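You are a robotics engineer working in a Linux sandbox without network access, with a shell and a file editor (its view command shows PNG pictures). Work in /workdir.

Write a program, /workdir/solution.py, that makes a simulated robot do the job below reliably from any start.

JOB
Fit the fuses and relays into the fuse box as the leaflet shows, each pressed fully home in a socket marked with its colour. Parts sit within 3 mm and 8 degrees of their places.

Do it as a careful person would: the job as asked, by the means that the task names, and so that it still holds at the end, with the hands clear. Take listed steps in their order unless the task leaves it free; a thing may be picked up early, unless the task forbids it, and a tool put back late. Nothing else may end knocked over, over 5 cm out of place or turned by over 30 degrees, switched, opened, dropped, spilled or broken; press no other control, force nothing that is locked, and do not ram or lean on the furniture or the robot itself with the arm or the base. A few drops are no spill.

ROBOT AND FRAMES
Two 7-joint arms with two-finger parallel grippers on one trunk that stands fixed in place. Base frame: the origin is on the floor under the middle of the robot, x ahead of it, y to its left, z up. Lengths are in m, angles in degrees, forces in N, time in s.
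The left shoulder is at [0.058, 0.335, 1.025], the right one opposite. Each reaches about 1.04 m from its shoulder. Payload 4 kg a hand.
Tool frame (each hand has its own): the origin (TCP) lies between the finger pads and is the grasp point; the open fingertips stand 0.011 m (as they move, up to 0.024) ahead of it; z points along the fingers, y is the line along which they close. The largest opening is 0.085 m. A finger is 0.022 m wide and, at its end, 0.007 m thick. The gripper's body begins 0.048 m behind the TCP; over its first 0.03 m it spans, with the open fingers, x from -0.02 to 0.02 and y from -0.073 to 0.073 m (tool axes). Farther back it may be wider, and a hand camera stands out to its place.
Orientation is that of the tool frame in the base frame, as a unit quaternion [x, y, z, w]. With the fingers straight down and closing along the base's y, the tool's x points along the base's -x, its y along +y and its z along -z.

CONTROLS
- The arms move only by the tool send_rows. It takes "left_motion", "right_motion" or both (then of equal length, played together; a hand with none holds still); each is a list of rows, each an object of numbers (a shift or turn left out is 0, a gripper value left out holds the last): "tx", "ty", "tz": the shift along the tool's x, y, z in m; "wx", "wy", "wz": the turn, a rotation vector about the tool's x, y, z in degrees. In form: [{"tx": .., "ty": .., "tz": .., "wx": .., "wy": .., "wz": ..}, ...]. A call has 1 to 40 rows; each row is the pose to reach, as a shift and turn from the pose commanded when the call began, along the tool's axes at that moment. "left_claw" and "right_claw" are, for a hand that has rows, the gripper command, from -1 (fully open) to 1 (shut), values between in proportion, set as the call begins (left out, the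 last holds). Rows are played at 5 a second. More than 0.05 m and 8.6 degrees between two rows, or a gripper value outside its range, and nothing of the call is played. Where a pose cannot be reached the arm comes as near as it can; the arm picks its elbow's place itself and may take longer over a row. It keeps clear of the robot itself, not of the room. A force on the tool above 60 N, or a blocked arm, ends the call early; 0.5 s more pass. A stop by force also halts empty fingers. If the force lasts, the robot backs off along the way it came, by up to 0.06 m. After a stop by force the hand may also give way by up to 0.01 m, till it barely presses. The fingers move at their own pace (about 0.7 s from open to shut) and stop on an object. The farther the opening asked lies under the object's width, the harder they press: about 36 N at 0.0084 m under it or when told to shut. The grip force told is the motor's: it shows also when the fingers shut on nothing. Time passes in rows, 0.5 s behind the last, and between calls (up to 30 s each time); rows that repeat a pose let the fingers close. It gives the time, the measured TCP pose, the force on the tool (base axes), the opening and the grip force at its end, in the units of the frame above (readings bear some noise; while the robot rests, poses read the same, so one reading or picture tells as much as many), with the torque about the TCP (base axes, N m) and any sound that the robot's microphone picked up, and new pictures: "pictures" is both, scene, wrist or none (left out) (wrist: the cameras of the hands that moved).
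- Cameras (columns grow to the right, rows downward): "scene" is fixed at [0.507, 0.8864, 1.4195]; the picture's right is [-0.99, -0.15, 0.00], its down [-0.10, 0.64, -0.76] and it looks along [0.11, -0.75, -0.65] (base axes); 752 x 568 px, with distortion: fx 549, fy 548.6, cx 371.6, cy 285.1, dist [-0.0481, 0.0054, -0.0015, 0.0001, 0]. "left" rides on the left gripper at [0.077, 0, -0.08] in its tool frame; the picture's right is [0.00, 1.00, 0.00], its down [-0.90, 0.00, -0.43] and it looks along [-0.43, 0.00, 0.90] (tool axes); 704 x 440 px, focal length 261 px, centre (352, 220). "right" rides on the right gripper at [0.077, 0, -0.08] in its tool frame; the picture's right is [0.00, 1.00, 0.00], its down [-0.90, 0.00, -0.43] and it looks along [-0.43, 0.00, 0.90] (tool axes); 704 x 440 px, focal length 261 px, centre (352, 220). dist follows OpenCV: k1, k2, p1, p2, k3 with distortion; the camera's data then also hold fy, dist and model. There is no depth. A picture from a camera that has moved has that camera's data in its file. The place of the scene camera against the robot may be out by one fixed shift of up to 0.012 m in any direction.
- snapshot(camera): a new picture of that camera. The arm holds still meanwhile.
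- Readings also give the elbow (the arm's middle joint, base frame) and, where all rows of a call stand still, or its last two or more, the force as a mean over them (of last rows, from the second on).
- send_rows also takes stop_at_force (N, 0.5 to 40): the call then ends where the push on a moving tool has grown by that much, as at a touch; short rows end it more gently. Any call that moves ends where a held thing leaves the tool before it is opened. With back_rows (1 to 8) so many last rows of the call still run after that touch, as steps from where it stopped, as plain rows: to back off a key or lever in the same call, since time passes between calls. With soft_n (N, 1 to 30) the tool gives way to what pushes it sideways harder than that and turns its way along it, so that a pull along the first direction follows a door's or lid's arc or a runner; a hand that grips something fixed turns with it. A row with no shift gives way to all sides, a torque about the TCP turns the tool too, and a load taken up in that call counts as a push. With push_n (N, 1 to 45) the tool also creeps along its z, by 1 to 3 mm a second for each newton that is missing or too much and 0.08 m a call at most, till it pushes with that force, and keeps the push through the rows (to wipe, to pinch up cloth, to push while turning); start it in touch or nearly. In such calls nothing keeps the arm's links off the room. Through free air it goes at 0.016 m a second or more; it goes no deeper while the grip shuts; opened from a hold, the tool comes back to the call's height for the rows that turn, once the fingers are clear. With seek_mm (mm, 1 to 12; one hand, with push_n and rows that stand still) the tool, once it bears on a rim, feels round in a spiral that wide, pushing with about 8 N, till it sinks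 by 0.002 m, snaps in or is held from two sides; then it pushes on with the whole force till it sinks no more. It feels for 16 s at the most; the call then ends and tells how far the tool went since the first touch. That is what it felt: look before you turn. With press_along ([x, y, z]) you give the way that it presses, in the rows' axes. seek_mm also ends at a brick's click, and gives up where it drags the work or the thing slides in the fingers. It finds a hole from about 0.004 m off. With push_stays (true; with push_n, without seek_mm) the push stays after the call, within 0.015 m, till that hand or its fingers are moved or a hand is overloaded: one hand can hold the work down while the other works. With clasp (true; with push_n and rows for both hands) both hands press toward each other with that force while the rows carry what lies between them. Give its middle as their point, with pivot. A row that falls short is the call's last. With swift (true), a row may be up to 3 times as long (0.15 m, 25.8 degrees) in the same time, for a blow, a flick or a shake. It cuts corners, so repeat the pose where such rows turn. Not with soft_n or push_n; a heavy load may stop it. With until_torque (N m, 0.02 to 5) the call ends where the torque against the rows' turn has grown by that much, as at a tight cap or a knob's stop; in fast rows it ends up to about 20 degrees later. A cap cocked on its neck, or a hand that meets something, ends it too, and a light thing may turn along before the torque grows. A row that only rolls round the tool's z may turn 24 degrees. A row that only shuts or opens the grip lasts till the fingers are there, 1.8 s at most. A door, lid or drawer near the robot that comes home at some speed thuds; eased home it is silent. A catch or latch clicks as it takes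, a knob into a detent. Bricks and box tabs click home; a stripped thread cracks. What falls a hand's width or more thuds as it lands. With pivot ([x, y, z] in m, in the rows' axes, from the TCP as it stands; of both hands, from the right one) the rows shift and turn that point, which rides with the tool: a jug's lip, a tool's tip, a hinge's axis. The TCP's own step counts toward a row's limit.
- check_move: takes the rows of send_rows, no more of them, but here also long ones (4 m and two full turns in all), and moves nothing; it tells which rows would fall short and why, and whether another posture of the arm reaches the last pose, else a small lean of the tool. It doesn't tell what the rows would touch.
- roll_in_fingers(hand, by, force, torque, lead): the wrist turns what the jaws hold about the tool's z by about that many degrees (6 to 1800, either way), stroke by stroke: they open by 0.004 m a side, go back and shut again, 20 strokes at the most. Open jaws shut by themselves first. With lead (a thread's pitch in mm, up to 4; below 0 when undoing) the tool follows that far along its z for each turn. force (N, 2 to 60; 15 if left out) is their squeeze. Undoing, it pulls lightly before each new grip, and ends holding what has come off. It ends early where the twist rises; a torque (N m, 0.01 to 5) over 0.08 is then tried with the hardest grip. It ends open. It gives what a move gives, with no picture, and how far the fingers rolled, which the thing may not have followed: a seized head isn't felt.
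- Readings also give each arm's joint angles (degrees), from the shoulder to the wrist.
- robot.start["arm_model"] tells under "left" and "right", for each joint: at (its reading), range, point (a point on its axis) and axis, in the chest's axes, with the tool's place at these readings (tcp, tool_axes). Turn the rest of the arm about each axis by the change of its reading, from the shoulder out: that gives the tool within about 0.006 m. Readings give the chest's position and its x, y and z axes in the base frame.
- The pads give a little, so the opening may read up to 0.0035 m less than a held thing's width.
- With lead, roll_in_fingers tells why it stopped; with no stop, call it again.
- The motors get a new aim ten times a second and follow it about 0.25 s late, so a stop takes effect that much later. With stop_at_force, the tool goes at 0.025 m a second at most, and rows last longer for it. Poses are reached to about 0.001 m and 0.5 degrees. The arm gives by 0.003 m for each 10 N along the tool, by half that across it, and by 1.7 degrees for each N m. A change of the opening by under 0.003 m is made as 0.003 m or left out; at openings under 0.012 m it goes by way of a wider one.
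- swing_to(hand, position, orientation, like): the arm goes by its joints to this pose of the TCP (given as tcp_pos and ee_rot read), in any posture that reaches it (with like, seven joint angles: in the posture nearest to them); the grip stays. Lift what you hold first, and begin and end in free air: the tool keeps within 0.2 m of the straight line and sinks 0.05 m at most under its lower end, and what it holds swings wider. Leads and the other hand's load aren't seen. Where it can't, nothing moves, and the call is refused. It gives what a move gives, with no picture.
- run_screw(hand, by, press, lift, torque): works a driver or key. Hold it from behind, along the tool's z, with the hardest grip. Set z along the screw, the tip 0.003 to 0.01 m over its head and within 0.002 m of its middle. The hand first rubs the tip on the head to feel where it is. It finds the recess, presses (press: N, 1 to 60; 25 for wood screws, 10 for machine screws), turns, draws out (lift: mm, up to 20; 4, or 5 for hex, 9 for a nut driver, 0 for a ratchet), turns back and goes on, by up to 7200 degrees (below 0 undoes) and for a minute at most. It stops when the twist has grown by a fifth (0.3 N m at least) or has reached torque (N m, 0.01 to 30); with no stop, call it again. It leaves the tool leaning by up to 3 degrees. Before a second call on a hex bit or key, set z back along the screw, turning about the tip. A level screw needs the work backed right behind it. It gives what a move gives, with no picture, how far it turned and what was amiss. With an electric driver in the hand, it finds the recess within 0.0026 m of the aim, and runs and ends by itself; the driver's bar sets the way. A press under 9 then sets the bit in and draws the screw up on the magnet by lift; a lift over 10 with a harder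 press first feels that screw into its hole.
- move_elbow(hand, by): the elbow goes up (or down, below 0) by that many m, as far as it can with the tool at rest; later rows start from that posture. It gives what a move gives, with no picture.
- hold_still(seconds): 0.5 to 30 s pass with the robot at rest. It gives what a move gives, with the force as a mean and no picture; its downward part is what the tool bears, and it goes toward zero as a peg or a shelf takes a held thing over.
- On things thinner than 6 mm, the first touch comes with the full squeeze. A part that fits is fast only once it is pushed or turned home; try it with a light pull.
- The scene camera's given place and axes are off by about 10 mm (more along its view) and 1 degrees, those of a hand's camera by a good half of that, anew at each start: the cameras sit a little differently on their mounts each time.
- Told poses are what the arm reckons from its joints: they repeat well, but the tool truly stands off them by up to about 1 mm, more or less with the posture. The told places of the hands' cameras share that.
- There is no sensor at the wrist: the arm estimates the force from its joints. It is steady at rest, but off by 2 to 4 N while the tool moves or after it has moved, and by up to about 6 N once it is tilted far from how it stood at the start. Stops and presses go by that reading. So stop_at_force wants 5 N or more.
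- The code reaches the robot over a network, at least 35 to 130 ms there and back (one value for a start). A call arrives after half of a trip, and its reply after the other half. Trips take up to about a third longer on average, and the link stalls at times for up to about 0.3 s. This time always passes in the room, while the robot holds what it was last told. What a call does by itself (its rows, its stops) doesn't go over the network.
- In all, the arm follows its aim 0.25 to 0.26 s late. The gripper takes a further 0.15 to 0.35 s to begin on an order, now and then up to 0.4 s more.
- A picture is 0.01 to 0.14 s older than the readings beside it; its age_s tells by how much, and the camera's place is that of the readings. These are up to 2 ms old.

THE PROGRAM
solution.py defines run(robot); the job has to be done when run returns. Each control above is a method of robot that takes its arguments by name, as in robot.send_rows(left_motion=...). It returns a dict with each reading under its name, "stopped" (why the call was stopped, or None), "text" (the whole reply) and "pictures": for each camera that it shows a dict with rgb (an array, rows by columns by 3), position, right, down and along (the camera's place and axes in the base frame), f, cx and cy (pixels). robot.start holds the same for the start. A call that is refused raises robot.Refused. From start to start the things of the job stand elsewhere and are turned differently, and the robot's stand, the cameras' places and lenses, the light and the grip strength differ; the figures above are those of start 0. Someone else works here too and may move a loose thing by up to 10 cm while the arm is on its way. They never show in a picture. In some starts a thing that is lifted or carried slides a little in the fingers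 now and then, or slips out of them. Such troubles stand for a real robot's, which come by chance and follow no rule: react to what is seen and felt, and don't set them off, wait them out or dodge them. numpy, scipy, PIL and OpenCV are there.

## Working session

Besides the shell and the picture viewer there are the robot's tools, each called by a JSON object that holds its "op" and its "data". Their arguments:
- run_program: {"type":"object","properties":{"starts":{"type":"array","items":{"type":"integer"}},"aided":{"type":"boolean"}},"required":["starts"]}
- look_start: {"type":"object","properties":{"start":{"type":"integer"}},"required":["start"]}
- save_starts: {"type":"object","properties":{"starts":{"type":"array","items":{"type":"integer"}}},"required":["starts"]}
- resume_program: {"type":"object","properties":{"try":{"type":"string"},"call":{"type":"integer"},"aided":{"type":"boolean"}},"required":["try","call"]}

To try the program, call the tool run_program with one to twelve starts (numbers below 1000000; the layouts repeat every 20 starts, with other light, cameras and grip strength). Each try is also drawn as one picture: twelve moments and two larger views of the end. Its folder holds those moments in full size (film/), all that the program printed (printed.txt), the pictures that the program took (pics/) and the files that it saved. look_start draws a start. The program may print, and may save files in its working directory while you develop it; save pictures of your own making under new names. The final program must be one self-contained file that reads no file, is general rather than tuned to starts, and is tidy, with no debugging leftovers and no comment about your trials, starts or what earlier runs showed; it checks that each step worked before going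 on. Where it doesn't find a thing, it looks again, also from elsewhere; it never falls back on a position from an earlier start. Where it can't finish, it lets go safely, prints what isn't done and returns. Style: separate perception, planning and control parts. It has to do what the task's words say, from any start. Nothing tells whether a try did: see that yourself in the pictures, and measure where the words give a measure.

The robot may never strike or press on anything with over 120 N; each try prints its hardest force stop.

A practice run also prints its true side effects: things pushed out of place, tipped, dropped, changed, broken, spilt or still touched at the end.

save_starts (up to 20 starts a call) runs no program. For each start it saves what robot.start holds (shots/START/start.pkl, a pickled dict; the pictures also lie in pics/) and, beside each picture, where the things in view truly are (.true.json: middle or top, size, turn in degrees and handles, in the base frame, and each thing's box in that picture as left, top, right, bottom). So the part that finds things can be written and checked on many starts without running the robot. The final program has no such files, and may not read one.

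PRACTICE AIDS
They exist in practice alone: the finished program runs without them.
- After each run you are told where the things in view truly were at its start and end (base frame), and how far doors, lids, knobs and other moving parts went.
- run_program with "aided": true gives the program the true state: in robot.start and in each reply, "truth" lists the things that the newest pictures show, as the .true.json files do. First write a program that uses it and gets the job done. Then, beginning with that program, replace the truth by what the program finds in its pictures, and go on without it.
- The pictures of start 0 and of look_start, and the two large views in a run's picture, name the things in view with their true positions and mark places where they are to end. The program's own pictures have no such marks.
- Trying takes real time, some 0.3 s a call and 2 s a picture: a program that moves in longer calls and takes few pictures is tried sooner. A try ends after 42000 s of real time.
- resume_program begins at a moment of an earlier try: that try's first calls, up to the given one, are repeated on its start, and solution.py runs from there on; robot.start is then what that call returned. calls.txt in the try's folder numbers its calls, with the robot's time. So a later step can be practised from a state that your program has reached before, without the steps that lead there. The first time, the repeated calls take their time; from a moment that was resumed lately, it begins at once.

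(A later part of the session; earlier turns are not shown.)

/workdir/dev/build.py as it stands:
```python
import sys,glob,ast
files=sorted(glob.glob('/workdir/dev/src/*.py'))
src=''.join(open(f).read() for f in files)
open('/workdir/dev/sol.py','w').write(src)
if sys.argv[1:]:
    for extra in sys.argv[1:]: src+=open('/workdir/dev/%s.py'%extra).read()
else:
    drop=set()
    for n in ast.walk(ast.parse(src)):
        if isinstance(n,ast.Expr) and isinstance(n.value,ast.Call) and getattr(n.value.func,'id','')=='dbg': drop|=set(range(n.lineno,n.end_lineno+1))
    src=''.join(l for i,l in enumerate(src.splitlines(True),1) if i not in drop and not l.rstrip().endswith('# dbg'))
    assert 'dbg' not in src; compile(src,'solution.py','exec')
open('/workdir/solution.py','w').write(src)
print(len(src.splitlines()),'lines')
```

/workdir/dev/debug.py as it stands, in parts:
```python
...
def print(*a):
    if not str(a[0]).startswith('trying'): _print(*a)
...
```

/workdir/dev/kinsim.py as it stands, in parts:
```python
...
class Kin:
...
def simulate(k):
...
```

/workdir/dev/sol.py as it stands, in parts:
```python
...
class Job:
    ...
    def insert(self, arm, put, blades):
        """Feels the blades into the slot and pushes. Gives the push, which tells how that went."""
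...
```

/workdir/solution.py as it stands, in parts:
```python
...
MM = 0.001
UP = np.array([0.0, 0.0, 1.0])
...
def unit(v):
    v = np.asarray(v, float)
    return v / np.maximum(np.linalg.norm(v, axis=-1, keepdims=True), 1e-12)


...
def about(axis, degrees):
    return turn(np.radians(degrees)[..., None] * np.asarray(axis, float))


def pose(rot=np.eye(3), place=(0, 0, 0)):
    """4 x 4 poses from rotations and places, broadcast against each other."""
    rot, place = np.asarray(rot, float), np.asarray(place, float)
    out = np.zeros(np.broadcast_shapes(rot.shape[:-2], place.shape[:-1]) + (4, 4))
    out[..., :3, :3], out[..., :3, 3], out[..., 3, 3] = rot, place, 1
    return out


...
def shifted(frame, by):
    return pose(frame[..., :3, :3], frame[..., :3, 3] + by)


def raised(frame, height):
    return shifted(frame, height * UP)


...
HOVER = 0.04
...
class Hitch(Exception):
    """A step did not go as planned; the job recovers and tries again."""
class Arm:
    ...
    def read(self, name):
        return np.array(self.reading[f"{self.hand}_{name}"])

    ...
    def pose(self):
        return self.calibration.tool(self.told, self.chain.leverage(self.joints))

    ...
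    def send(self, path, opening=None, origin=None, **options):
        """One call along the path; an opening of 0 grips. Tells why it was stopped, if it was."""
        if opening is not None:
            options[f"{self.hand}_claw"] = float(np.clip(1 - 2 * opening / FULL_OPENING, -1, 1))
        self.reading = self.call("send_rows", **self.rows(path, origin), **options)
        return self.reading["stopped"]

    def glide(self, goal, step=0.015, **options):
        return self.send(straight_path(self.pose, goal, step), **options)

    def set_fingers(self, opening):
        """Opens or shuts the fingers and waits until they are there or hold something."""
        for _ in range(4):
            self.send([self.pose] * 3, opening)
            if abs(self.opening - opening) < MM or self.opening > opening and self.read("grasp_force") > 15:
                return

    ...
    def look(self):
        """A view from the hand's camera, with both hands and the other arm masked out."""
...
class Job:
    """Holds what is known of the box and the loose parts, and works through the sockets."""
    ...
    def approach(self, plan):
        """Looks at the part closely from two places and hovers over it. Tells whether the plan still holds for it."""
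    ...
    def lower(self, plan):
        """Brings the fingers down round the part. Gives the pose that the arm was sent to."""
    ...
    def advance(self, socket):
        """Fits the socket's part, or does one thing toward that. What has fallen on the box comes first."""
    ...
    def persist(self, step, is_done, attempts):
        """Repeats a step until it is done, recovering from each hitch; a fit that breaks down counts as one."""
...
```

```bash
cd /workdir && cat dev/src/a_model.py
```

```text
"""Fit the fuses and relays into the fuse box, in the leaflet's order.

Each part is found with the hand cameras, taken by its edges with the hand held low, stood on its
blades, aimed at its socket while the other hand's camera watches, and pushed until it snaps home.
A part that cannot be taken that way where it lies is first laid down on a free spot of the tray.

The file has four parts: models, perception, planning and control.
"""
import itertools
from dataclasses import dataclass
from functools import cached_property, lru_cache

import cv2
import numpy as np
from scipy.ndimage import gaussian_filter
from scipy.optimize import least_squares, linear_sum_assignment
from scipy.spatial.transform import Rotation

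# ======================================================================================
# Models: poses, parts, the box on its tray, the gripper
# ======================================================================================

MM = 0.001
UP = np.array([0.0, 0.0, 1.0])
HANDS = {"left": 1, "right": -1}
NO_POINTS = np.empty((0, 3))


def unit(v):
    v = np.asarray(v, float)
    return v / np.maximum(np.linalg.norm(v, axis=-1, keepdims=True), 1e-12)


def turn(rotvec):
    """Rotation matrices of rotation vectors (radians), of any leading shape."""
    rotvec = np.asarray(rotvec, float)
    return Rotation.from_rotvec(rotvec.reshape(-1, 3)).as_matrix().reshape(rotvec.shape[:-1] + (3, 3))


def turn_of(rot):
    """Rotation vectors (radians) of rotation matrices."""
    return Rotation.from_matrix(rot.reshape(-1, 3, 3)).as_rotvec().reshape(rot.shape[:-1])


def unwound(turns):
    """Rotation vectors along a path, carried on past half a turn where they would flip."""
    turns = turns.copy()
    for last, this in zip(turns, turns[1:]):
        this[:] = min((this, this - 2 * np.pi * unit(this)), key=lambda twin: np.linalg.norm(twin - last))
    return turns


def about(axis, degrees):
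    return turn(np.radians(degrees)[..., None] * np.asarray(axis, float))


def pose(rot=np.eye(3), place=(0, 0, 0)):
    """4 x 4 poses from rotations and places, broadcast against each other."""
    rot, place = np.asarray(rot, float), np.asarray(place, float)
    out = np.zeros(np.broadcast_shapes(rot.shape[:-2], place.shape[:-1]) + (4, 4))
    out[..., :3, :3], out[..., :3, 3], out[..., 3, 3] = rot, place, 1
    return out


def inverse(frame):
    rot = np.swapaxes(frame[..., :3, :3], -1, -2)
    return pose(rot, -(rot @ frame[..., :3, 3:])[..., 0])


def apply(frame, points):
    """Points (n x 3) carried by one pose or by each of many."""
    return points @ np.swapaxes(frame[..., :3, :3], -1, -2) + frame[..., None, :3, 3]


def shifted(frame, by):
    return pose(frame[..., :3, :3], frame[..., :3, 3] + by)


def raised(frame, height):
    return shifted(frame, height * UP)


def gap_between(a, b):
    """Distance (m) and angle (degrees) between two poses."""
    return (np.linalg.norm(a[:3, 3] - b[:3, 3]),
            np.degrees(np.linalg.norm(turn_of(a[:3, :3].T @ b[:3, :3]))))


def tool_axes(heading, tilt, camera_up=True):
    """Tool leaning from straight down by tilt toward heading (degrees), its camera above or below."""
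    down = np.diag([1.0, -1.0, -1.0]) if camera_up else np.diag([-1.0, 1.0, -1.0])
    return about(UP, heading) @ about([0, -1, 0], tilt) @ down


@dataclass(frozen=True)
class Block:
    """A cuboid along the axes of its frame."""
    low: tuple
    high: tuple

    @classmethod
    def mm(cls, xs, ys, zs):
        spans = np.sort(np.array([xs, ys, zs], float)) * MM
        return cls(tuple(spans[:, 0]), tuple(spans[:, 1]))

    @property
    def corners(self):
        return np.array(list(itertools.product(*zip(self.low, self.high))))

    def holds(self, points, margin=0.0):
        return ((points > np.subtract(self.low, margin)) & (points < np.add(self.high, margin))).all(-1)


@dataclass
class Taper:
    """A solid between two rectangles, with its corners in the order of a block's."""
    corners: np.ndarray

    @classmethod
    def mm(cls, *ends):
        """Each end: half the width along x, the span along y, and z."""
        return cls(MM * np.array([[side * ends[k][0], ends[k][1][j], ends[k][2]]
                                  for side in (-1, 1) for j in (0, 1) for k in (0, 1)]))


def skin(solids, step):
    """Points on the surfaces of blocks and tapers, about step apart."""
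    clouds = []
    for solid in solids:
        corners = solid.corners.reshape(2, 2, 2, 3)
        counts = [int(np.linalg.norm(np.diff(corners, axis=a), axis=-1).max() / step) + 2 for a in range(3)]
        shares = np.stack(np.meshgrid(*(np.linspace(0, 1, count) for count in counts)), -1).reshape(-1, 3)
        shares = shares[((shares == 0) | (shares == 1)).any(1)]
        clouds.append(np.einsum("ni,nj,nk,ijkc->nc", *np.stack([1 - shares.T, shares.T], -1), corners))
    return np.vstack(clouds)


@dataclass(frozen=True)
class Kind:
    """A sort of part. Its frame: origin in the middle of the body, x toward the blades, y across them."""
    name: str
    body: Block
    blades: tuple
    nubs: tuple
    collar: tuple
    turns: int

    @property
    def half(self):
        return np.array(self.body.high)

    @property
    def tip(self):
        return self.blades[0].high[0]

    @property
    def blade_length(self):
        return self.tip - self.half[0]

    @property
    def plug(self):
        """The cuboid round all the blades."""
        corners = np.vstack([b.corners for b in self.blades])
        return Block(tuple(corners.min(0)), tuple(corners.max(0)))

    @property
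    def symmetries(self):
        return pose(about([1, 0, 0], np.arange(self.turns) * 360.0 / self.turns))

    def twin_near(self, frame, other):
        """Of the poses that look the same as frame, the one turned least against the other pose."""
        return min(frame @ self.symmetries, key=lambda twin: gap_between(twin, other)[1])


def fuse_kind(name, half, tip, blade_span, nub_tip, collar):
    x, y, z = half
    return Kind(name, Block.mm((-x, x), (-y, y), (-z, z)),
                tuple(Block.mm((x, tip), np.multiply(s, blade_span), (-0.4, 0.4)) for s in (1, -1)),
                (Block.mm((x, nub_tip), (-blade_span[0], blade_span[0]), (-0.8, 0.8)),),
                tuple(np.multiply(collar, MM)), 2)


SMALL = fuse_kind("fuse", (6.15, 9.5, 2.5), 12.85, (2.1, 7.4), 11.5, (10.5, 4.4, 7.7))
LARGE = fuse_kind("large fuse", (10.7, 14.1, 4.5), 23.4, (3.7, 11.8), 21.0, (15.4, 5.8, 13.4))
RELAY = Kind("relay", Block.mm((-13.1, 13.1), (-13.9, 13.9), (-13.9, 13.9)),
             tuple(Block.mm((13.1, 24.6), *spans) for s in (1, -1)
                   for spans in (((-3.2, 3.2), (7.1 * s, 8.3 * s)), ((7.1 * s, 8.3 * s), (-3.2, 3.2)))),
             (), (14.55 * MM, 14.55 * MM, 12.5 * MM), 4)
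KINDS = (RELAY, LARGE, SMALL)


@dataclass(eq=False)
class Socket:
    """A socket in the box frame: origin in the middle of the box's top, x away from the robot, z up.

    It is filled once a part stands in it, and done once that part is known to be home.
    """
    kind: Kind
    colour: str
    place: tuple
    label: tuple
    step: int
    filled: bool = False
    done: bool = False

    def __str__(self):
        return f"{self.colour} {self.kind.name} (step {self.step})"

    @property
    def seat(self):
        """Pose of a part that is home."""
        blades_down = np.array([[0, 1, 0], [0, 0, -1], [-1, 0, 0]])
        return pose(blades_down, [*self.place, self.kind.collar[2] + self.kind.half[0]])

    @property
    def collar(self):
        (x, y), (hx, hy, top) = self.place, self.kind.collar
        return Block((x - hx, y - hy, 0.0), (x + hx, y + hy, top))

    @property
    def part_block(self):
        """The body of a part that is home."""
        corners = apply(self.seat, self.kind.body.corners)
        return Block(tuple(corners.min(0)), tuple(corners.max(0)))

    @property
    def bright_blocks(self):
        """The label, and the fitted part or else the mouth with its contacts."""
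        (x, y, hx, hy), collar = self.label, self.collar
        mouth = Block((*collar.low[:2], collar.high[2]), collar.high)
        return [Block((x - hx, y - hy, 0.0), (x + hx, y + hy, 0.0)), self.part_block if self.filled else mouth]


def box_blocks(sockets):
    """What stands on the box."""
    return [socket.collar for socket in sockets] + [socket.part_block for socket in sockets if socket.filled]


def leaflet_sockets():
    """The sockets in the leaflet's order, each with its label (middle and half sizes)."""
    rows = [(RELAY, colour, (53.8, y), (33.0, y, hx, hy), 2)
            for colour, y, hx, hy in (("purple", -90, 3.9, 12.0), ("yellow", -30, 4.85, 10.1),
                                      ("green", 30, 4.3, 9.9), ("grey", 90, 4.7, 12.15))]
    rows += [(LARGE, colour, (x, y), (x - 6.05, y + 15.05 * side, 4.75, 7.77), 3)
             for colour, x, y, side in (("red", 1.9, -56.2, 1), ("orange", -48.1, -56.2, 1),
                                        ("orange", 1.9, -86.2, -1), ("blue", -48.1, -86.2, -1))]
    for step, x, colours in ((4, -4.3, "yellow tan green red blue"), (5, -50.4, "green yellow tan blue red")):
        for y, colour in zip(-4.15 + 26.07 * np.arange(5), colours.split()):
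            rows.append((SMALL, colour, (x, y), (x - 18.1, y, 4.77, 5.53 if colour == "tan" else 7.8), step))
    return [Socket(kind, colour, tuple(np.multiply(place, MM)), tuple(np.multiply(label, MM)), step)
            for kind, colour, place, label, step in rows]


@dataclass(eq=False)
class Part:
    """A loose part: its pose in the box frame, how well it was seen, and its paint."""
    kind: Kind
    frame: np.ndarray
    quality: float
    paint: complex
    colour: str = ""

    def __str__(self):
        return f"{self.colour} {self.kind.name}"

    @property
    def place(self):
        return self.frame[:3, 3]

    @property
    def is_on_box(self):
        return OVER_BOX.holds(self.place)

    def stands_in(self, socket):
        """Whether its blades are in the socket."""
        offset = self.place - socket.seat[:3, 3]
        return (np.hypot(*offset[:2]) < 3 * MM and offset[2] < self.kind.blade_length - MM
                and gap_between(self.kind.twin_near(socket.seat, self.frame), self.frame)[1] < 10)

    def overlaps(self, other):
        """Whether the two could not both be where they were seen."""
        for a, b in ((self, other), (other, self)):
            core = np.vstack([0.55 * a.kind.body.corners, np.zeros(3)])
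            points = apply(inverse(b.frame) @ a.frame, core)
            if b.kind.body.holds(points).any() or b.kind.plug.holds(points, 2 * MM)[-1]:
                return True
        return False


TABLE_Z, FLOOR_Z = -44 * MM, -39 * MM
TRAY = Block.mm((-159, 180.5), (-419, 419), (-44, -39))
RIMS = [Block.mm(xs, ys, (-44, -31)) for xs, ys in (((-159, -155.6), (-419, 419)), ((177, 180.5), (-419, 419)),
                                                    ((-159, 180.5), (415.8, 419)), ((-159, 180.5), (-419, -415.8)))]
RAILS = ([Block.mm((x - 2.7, x + 2.7), (184.6, 364.7), (-39, -30)) for x in (40.3, 31.9, -19.6, -28.1, -79.6, -88.2)]
         + [Block.mm((x - 2.7, x + 2.7), (-385, -180), (-39, z))
            for x, z in ((14.7, -25.8), (-10, -25.8), (-72.4, -24.6), (-82.9, -24.6))])
PLATE = Block.mm((-94, 98), (-140, 140), (-39, -31))
HOUSING = Block.mm((-80, 84), (-121.5, 121.5), (-34, 0))
FITTINGS = ([Block.mm((x - 5, x + 5), (y - 5, y + 5), (-34, -28)) for x in (-53, 57) for y in (-130, 130)]
            + [Block.mm((82, 97), (y - 12, y + 12), (-34, -7)) for y in (-60, 60)])
OVER_BOX = Block.mm((-84, 88), (-125, 125), (0, 69))
BEHIND_BOX = Block.mm((84, 200), (-165, 165), (-44, 0))
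WORK_AREA = Block.mm((-215, 200), (-680, 680), (-100, 100))

FULL_OPENING = 0.0853
CAMERA_IN_TOOL = pose(np.array([[0, 1, 0], [-0.903, 0, -0.4296], [-0.4296, 0, 0.903]]).T, [0.077, 0, -0.08])
HAND_BODY = [Block.mm((-20, 20), (-40, 40), (-95, -55)), Block.mm((-37, 37), (-22, 22), (-230, -92)),
             Block.mm((-24, 24), (-38, 38), (-230, -92)), Block.mm((-53, -30), (-21, 21), (-119, -80)),
             Block.mm((56, 89), (-21, 21), (-113, -80)), Block.mm((37, 73), (-46, 46), (-180, -120)),
             Block.mm((-44, 44), (-44, 44), (-350, -230))]


def fingertip_z(opening):
    """How far the fingertips stand ahead of the TCP; the fingers swing on links."""
    return np.sqrt(0.0575 ** 2 - (0.037 - (FULL_OPENING - opening) / 2) ** 2) - 0.033


def finger_solids(opening):
    """The pads with their backs, and the links that carry them."""
    y, z, shut = opening / 2 / MM, fingertip_z(opening) / MM, 1 - opening / FULL_OPENING
    knee_y, knee_z = 62.1 - 6.7 * shut ** 2, 24 * shut - 87.6
    pads, links = [], []
    for s in (1, -1):
        def span(inner, outer):
            return s * inner, s * outer
        pads += [Block.mm((-11, 11), span(y, y + 7), (z - 37.5, z)),
                 Block.mm((-7.5, 7.5), span(y + 7, y + 12.5), (z - 42, z - 5))]
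        links += [Taper.mm((13.5, span(y + 7, y + 14), z - 37), (13.5, span(y + 7, y + 31), z - 46)),
                  Taper.mm((13.5, span(y + 13, y + 31), z - 46), (13.5, span(knee_y - 7, knee_y + 8), knee_z)),
                  Taper.mm((17, span(y, y + 13), z - 39), (19.5, span(7, 24), -83)),
                  Block.mm((-14, 14), span(25, knee_y + 7), (-94, knee_z + 6))]
    return pads, links
```

```bash
cd /workdir && cat > dev/pinch.py <<'EOF'


# ---- experiment wrapper: many pinches on lying small fuses with random settings
_MAX = 200
_rng = np.random.default_rng(int(_tm.time() * 1e3) % 2 ** 31)
_batches, _events = {}, []
_carry_out = Job.carry_out
def _draw():
    U = _rng.uniform
    return dict(gap=U(0.4, 2.4), side=U(-1.2, 1.2), along=U(-1, 1), yaw=U(-2, 2), roll=U(-0.5, 0.5),
                shut=float(_rng.choice([15, 17.7])), pre=int(_rng.choice([27, 27, 23, 21])))
def _carry(self, plan, socket=None):
    if socket is None or _batches.get(socket, 0) >= 4: return _carry_out(self, plan, socket)
    self.failed_picks.append(plan.pick)
    ok = self.approach(plan)
    if not ok:
        self.failed_picks.pop(); return
    arm, part = plan.arm, plan.part
    self.unsure_of.append(part.place)
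    home = self.lower(plan)
    self.failed_picks.pop()
    _batches[socket] = _batches.get(socket, 0) + 1
    before = arm.pose[2, 3]
    cmd = raised(home, -4.5 * MM)
    arm.send([raised(home, -1.5 * MM), raised(home, -3 * MM), cmd, cmd], origin=home)
    floor = arm.pose[2, 3]
    dbg('touch', gap=(before - floor) * 1e3, planned=(home[2, 3] - floor) * 1e3, force=arm.force, lean=lean(home), hand=arm.hand, grip=plan.grip, place=part.place)
    ahead = unit(home[:3, 2] * [1, 1, 0])
    for k in range(12):
        f = _draw()
        spin = pose(place=part.place) @ pose(about(UP, f['yaw']) @ about(ahead, f['roll'])) @ pose(place=-part.place)
        goal = shifted(spin @ home, f['side'] * MM * home[:3, 1] + f['along'] * MM * ahead + (floor + f['gap'] * MM - home[2, 3]) * UP)
        arm.send([cmd] * 3 * (k > 0) + [raised(goal, 3 * MM), goal, goal], (27 if f['pre'] == 21 else f['pre']) * MM, origin=cmd); cmd = goal
        a, stopped = arm.pose, None
        if f['pre'] == 21: stopped = arm.send([cmd] * 2, 21 * MM, origin=cmd)
        w0 = arm.opening
        stage = 1 if stopped else 2
        stopped = stopped or arm.send([cmd] * 3, f['shut'] * MM, origin=cmd)
        w, g = arm.opening * 1e3, float(arm.read('grasp_force'))
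        bad = bool(stopped) or not 18.4 < w < 20.5 or arm.pose[2, 3] - a[2, 3] > 1.2 * MM
        dbg('cycle', k=k, true_gap=(a[2, 3] - floor) * 1e3, w0=w0 * 1e3, w=w, g=g, rise=(arm.pose[2, 3] - a[2, 3]) * 1e3, stopped=stopped, stage=stage, bad=bad,
            lean=lean(home), hand=arm.hand, colour=part.colour, **f)
        if bad:
            _events.append('%s%.1f' % ('S' if stopped else 'f', (a[2, 3] - floor) * 1e3))
            arm.set_fingers(plan.opening); arm.glide(raised(arm.pose, HOVER)); arm.look()
            if stopped: self.box_known = False
            self.parts.remove(part)
            raise Hitch('event')
    arm.send([cmd] * 3 + [raised(cmd, 0.02), raised(cmd, 0.04)], plan.opening, origin=cmd)
    self.unsure_of.pop()
def _work(self):
    self.persist(self.get_bearings, lambda: self.box_known, 3)
    for socket in self.sockets[8:]:
        self.searches = 0
        self.persist(lambda: self.advance(socket), lambda: socket.done or self.searches > 0 or _N[0] > 2300, 14)
    _print('cycles', sum(l.get('tag') == 'cycle' for l in _LOG), 'events', *_events)
Job.carry_out, Job.work, Job.finish = _carry, _work, lambda self: None
EOF
export OMP_NUM_THREADS=1 OPENBLAS_NUM_THREADS=1; python3 dev/build.py debug pinch && python3 -c "
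import ast;ast.parse(open('solution.py').read())"; cat dev/kinsim.py | head -120
```

```text
2508 lines
"""kinematic-only run of the whole job on cached finder results"""
import sys; sys.path.insert(0,'/workdir/dev')
from load import *
import evs, copy
KN={k.name:k for k in KINDS}
class Refused(Exception): pass
class Kin:
    Refused=Refused
    def __init__(s,start):
        s.start=start; s.r=dict(start); s.n=0; s.width=0; s.rows=0
        s.c={h:Chain(start,h,np.eye(4)) for h in HANDS}
        for h,c in s.c.items(): c.low,c.high=np.radians(start['arm_model'][h]['range']).T+np.radians([[1],[-1]])
        s.q={h:np.radians(start[h+'_joint angles']) for h in HANDS}; s.set()
    def set(s):
        s.r=dict(s.r); s.r['stopped']=None; s.n+=1
        for h in HANDS:
            T=s.c[h].forward(s.q[h][None])[0][0]; s.r[h+'_tcp_pos']=T[:3,3]; s.r[h+'_ee_rot']=Rotation.from_matrix(T[:3,:3]).as_quat(); s.r[h+'_joint angles']=np.degrees(s.q[h])
        return s.r
    def track(s,kw,limit):
        h='left' if 'left_motion' in kw else 'right'; c=s.c[h]; q=s.q[h][None]; T0=c.forward(q)[0][0]; last=T0; worst=0
        assert len(kw[h+'_motion'])<=40
        for r in kw[h+'_motion']:
            G=T0@pose(turn(np.radians([r['wx'],r['wy'],r['wz']])),[r['tx'],r['ty'],r['tz']]); d,a=gap_between(last,G)
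            if limit and (d>0.05 or a>8.6): raise Refused('row too long %.3f %.1f'%(d,a))
            n=int(max(d/0.025,a/4.3))+1; w=turn_of(last[:3,:3].T@G[:3,:3])
            for k in range(1,n+1): q,m=c.solve(pose(last[:3,:3]@turn(w*k/n),last[:3,3]+(G-last)[:3,3]*k/n)[None],q,2,0.0)
            last=G; worst=max(worst,m[0])
        return h,q[0],worst
    def send_rows(s,**kw):
        h,q,w=s.track(kw,True); s.q[h]=q; s.rows+=len(kw[h+'_motion']); r=s.set()
        if h+'_claw' in kw:
            o=(1-kw[h+'_claw'])/2*FULL_OPENING; r[h+"_opening"]=max(o,s.width) if s.width and o<s.width else o; r[h+"_grasp_force"]=36*(o<max(s.width,1e-6))
        return r
    def check_move(s,**kw):
        s.n+=1; ok=s.track(kw,False)[2]<0.006
        if not ok: sol.dbg('note',text='short')
        return {'text':'ok' if ok else 'fall short'}
    def move_elbow(s,hand,by):
        c=s.c[hand]; q=s.q[hand][None]; G=c.forward(q)[0]
        for _ in range(100):
            _,J=c.jacobian(q); n=np.linalg.svd(J[0])[2][-1]; z=lambda q:c.forward(q)[1][0,3,2]
            q2=c.solve(G,max((q+0.04*n,q-0.04*n),key=z),2,0.0)
            if z(q2[0])<=z(q) or q2[1][0]>1e-3: break
            q=q2[0]
        s.q[hand]=q[0]; return s.set()
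    def swing_to(s,hand,position,orientation,like):
        s.q[hand]=np.radians(like); return s.set()
def simulate(k):
    c=pickle.load(open(f'/workdir/dev/cache/{k}.pkl','rb')); old,_=load(c['name'],want=[]); rb=Kin(old.arms[0].robot.start); rb.start=rb.r
    LOG=[]; sol.dbg=lambda tag,**kw: LOG.append(dict(tag=tag,n=rb.n,**copy.deepcopy(kw))); sol.print=lambda *a:None if a[0].startswith('try') else print(*a)
    class J(Job):
        def find_box(s,arm):
            for a,o in zip(s.arms,old.arms): a.calibration=Calibration(o.chain.base); a.chain.base=o.chain.base
        def calibrate(s,arm): pass
        def renew_parts(s,*a):
            if not s.parts and not s.surveys: s.parts=[Part(KN[n],f,q,p,col) for n,f,q,p,col in c['parts']]
            s.surveys+=1
        def take(s,plan): rb.width=plan.width; Job.take(s,plan); rb.width=0
        def drag(s,plan):
            rb.width=0; Job.drag(s,plan); plan.part.frame=shifted(plan.part.frame,(plan.put-plan.pick)[:3,3])
        def box_views(s,*a): return {}
        def plug_in(s,socket): s.in_hand.arm.glide(s.in_hand.put); return True
        def inspect(s,*a): pass
    Arm.look=lambda s:None; Job.view_of_parts=lambda s,a:None; sol.relocate=lambda p,v:p.frame; sol.paint=lambda *a:0; sol.locate_seated=lambda *a:(0,1)
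    t=time.time(); job=J(rb); job.work(); job.finish()
    return job,LOG,rb,time.time()-t
if __name__=='__main__':
    verbose='-v' in sys.argv
    for k in [int(a) for a in sys.argv[1:] if a!='-v']:
        job,LOG,rb,t=simulate(k); N=lambda f:sum(map(f,LOG))
        print('start',k,'cpu %.0f calls %d rows %d'%(t,rb.n,rb.rows),'moves',N(lambda l:l.get('what')=='move'),'drags',N(lambda l:l.get('what')=='drag'),'swings',N(lambda l:l['tag']=='swing'),'elbows',N(lambda l:'ELBOW' in l.get('text','')),'nowatch',N(lambda l:'NOWATCH' in l.get('text','')),'short',N(lambda l:'short' in l.get('text','')),'hitches',[l['why'][-25:] for l in LOG if l['tag']=='hitch'],flush=True)
        if verbose: print(evs.lines([l for l in LOG if l['tag'] in('plan','note','swing','hitch')]))
```

```bash
cd /workdir && export OMP_NUM_THREADS=1 OPENBLAS_NUM_THREADS=1 && cat > /tmp/t.py <<'EOF'
import sys; sys.path.insert(0,'/workdir/dev')
import kinsim, sol, time
ns=sol.__dict__; ns.update(_tm=time,_LOG=[],_N=[0],_print=print)
exec(open('/workdir/dev/pinch.py').read(),ns)
send=kinsim.Kin.send_rows
def s2(s,**kw):
    s.width=0.019; return send(s,**kw)
kinsim.Kin.send_rows=s2
job,LOG,rb,t=kinsim.simulate(4)
c=[l for l in LOG if l['tag']=='cycle']; print(len(c),rb.n,rb.rows,t); print(c[:2]); print([l['why'] for l in LOG if l['tag']=='hitch'][:5])
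print([(round(l['lean']),l['hand']) for l in LOG if l['tag']=='touch'])
EOF
timeout 500 python3 /tmp/t.py 2>&1 | tail -12
```

```text
cycles 0 events
480 1713 7324 35.1954391002655
[{'tag': 'cycle', 'n': 11, 'k': 0, 'true_gap': np.float64(1.0236113454991091), 'w0': 27.0, 'w': 19.0, 'g': 36.0, 'rise': np.float64(0.0), 'stopped': None, 'stage': 2, 'bad': np.False_, 'lean': np.float64(54.00000000000027), 'hand': 'left', 'colour': 'yellow', 'gap': 1.0236415273341497, 'side': 0.2588057993799544, 'along': -0.2369630534154381, 'yaw': 0.989348179475328, 'roll': 0.104708276961061, 'shut': 17.7, 'pre': 27}, {'tag': 'cycle', 'n': 14, 'k': 1, 'true_gap': np.float64(2.2968602435113894), 'w0': 21.0, 'w': 19.0, 'g': 36.0, 'rise': np.float64(0.0), 'stopped': None, 'stage': 2, 'bad': np.False_, 'lean': np.float64(54.00000000000027), 'hand': 'left', 'colour': 'yellow', 'gap': 2.2973022728571535, 'side': 0.3513938350656858, 'along': 0.7747605569480216, 'yaw': -0.46392972138778843, 'roll': 0.3689741029923834, 'shut': 17.7, 'pre': 21}]
[]
[(54, 'left'), (54, 'left'), (54, 'left'), (54, 'left'), (60, 'left'), (60, 'left'), (60, 'left'), (60, 'left'), (60, 'left'), (60, 'left'), (60, 'left'), (60, 'left'), (60, 'left'), (60, 'left'), (60, 'left'), (60, 'left'), (60, 'left'), (60, 'left'), (60, 'left'), (60, 'left'), (60, 'right'), (60, 'right'), (60, 'right'), (60, 'right'), (60, 'left'), (60, 'left'), (60, 'left'), (60, 'left'), (60, 'left'), (60, 'left'), (60, 'left'), (60, 'left'), (60, 'left'), (60, 'left'), (60, 'left'), (60, 'left'), (60, 'left'), (60, 'left'), (60, 'left'), (60, 'left')]
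```

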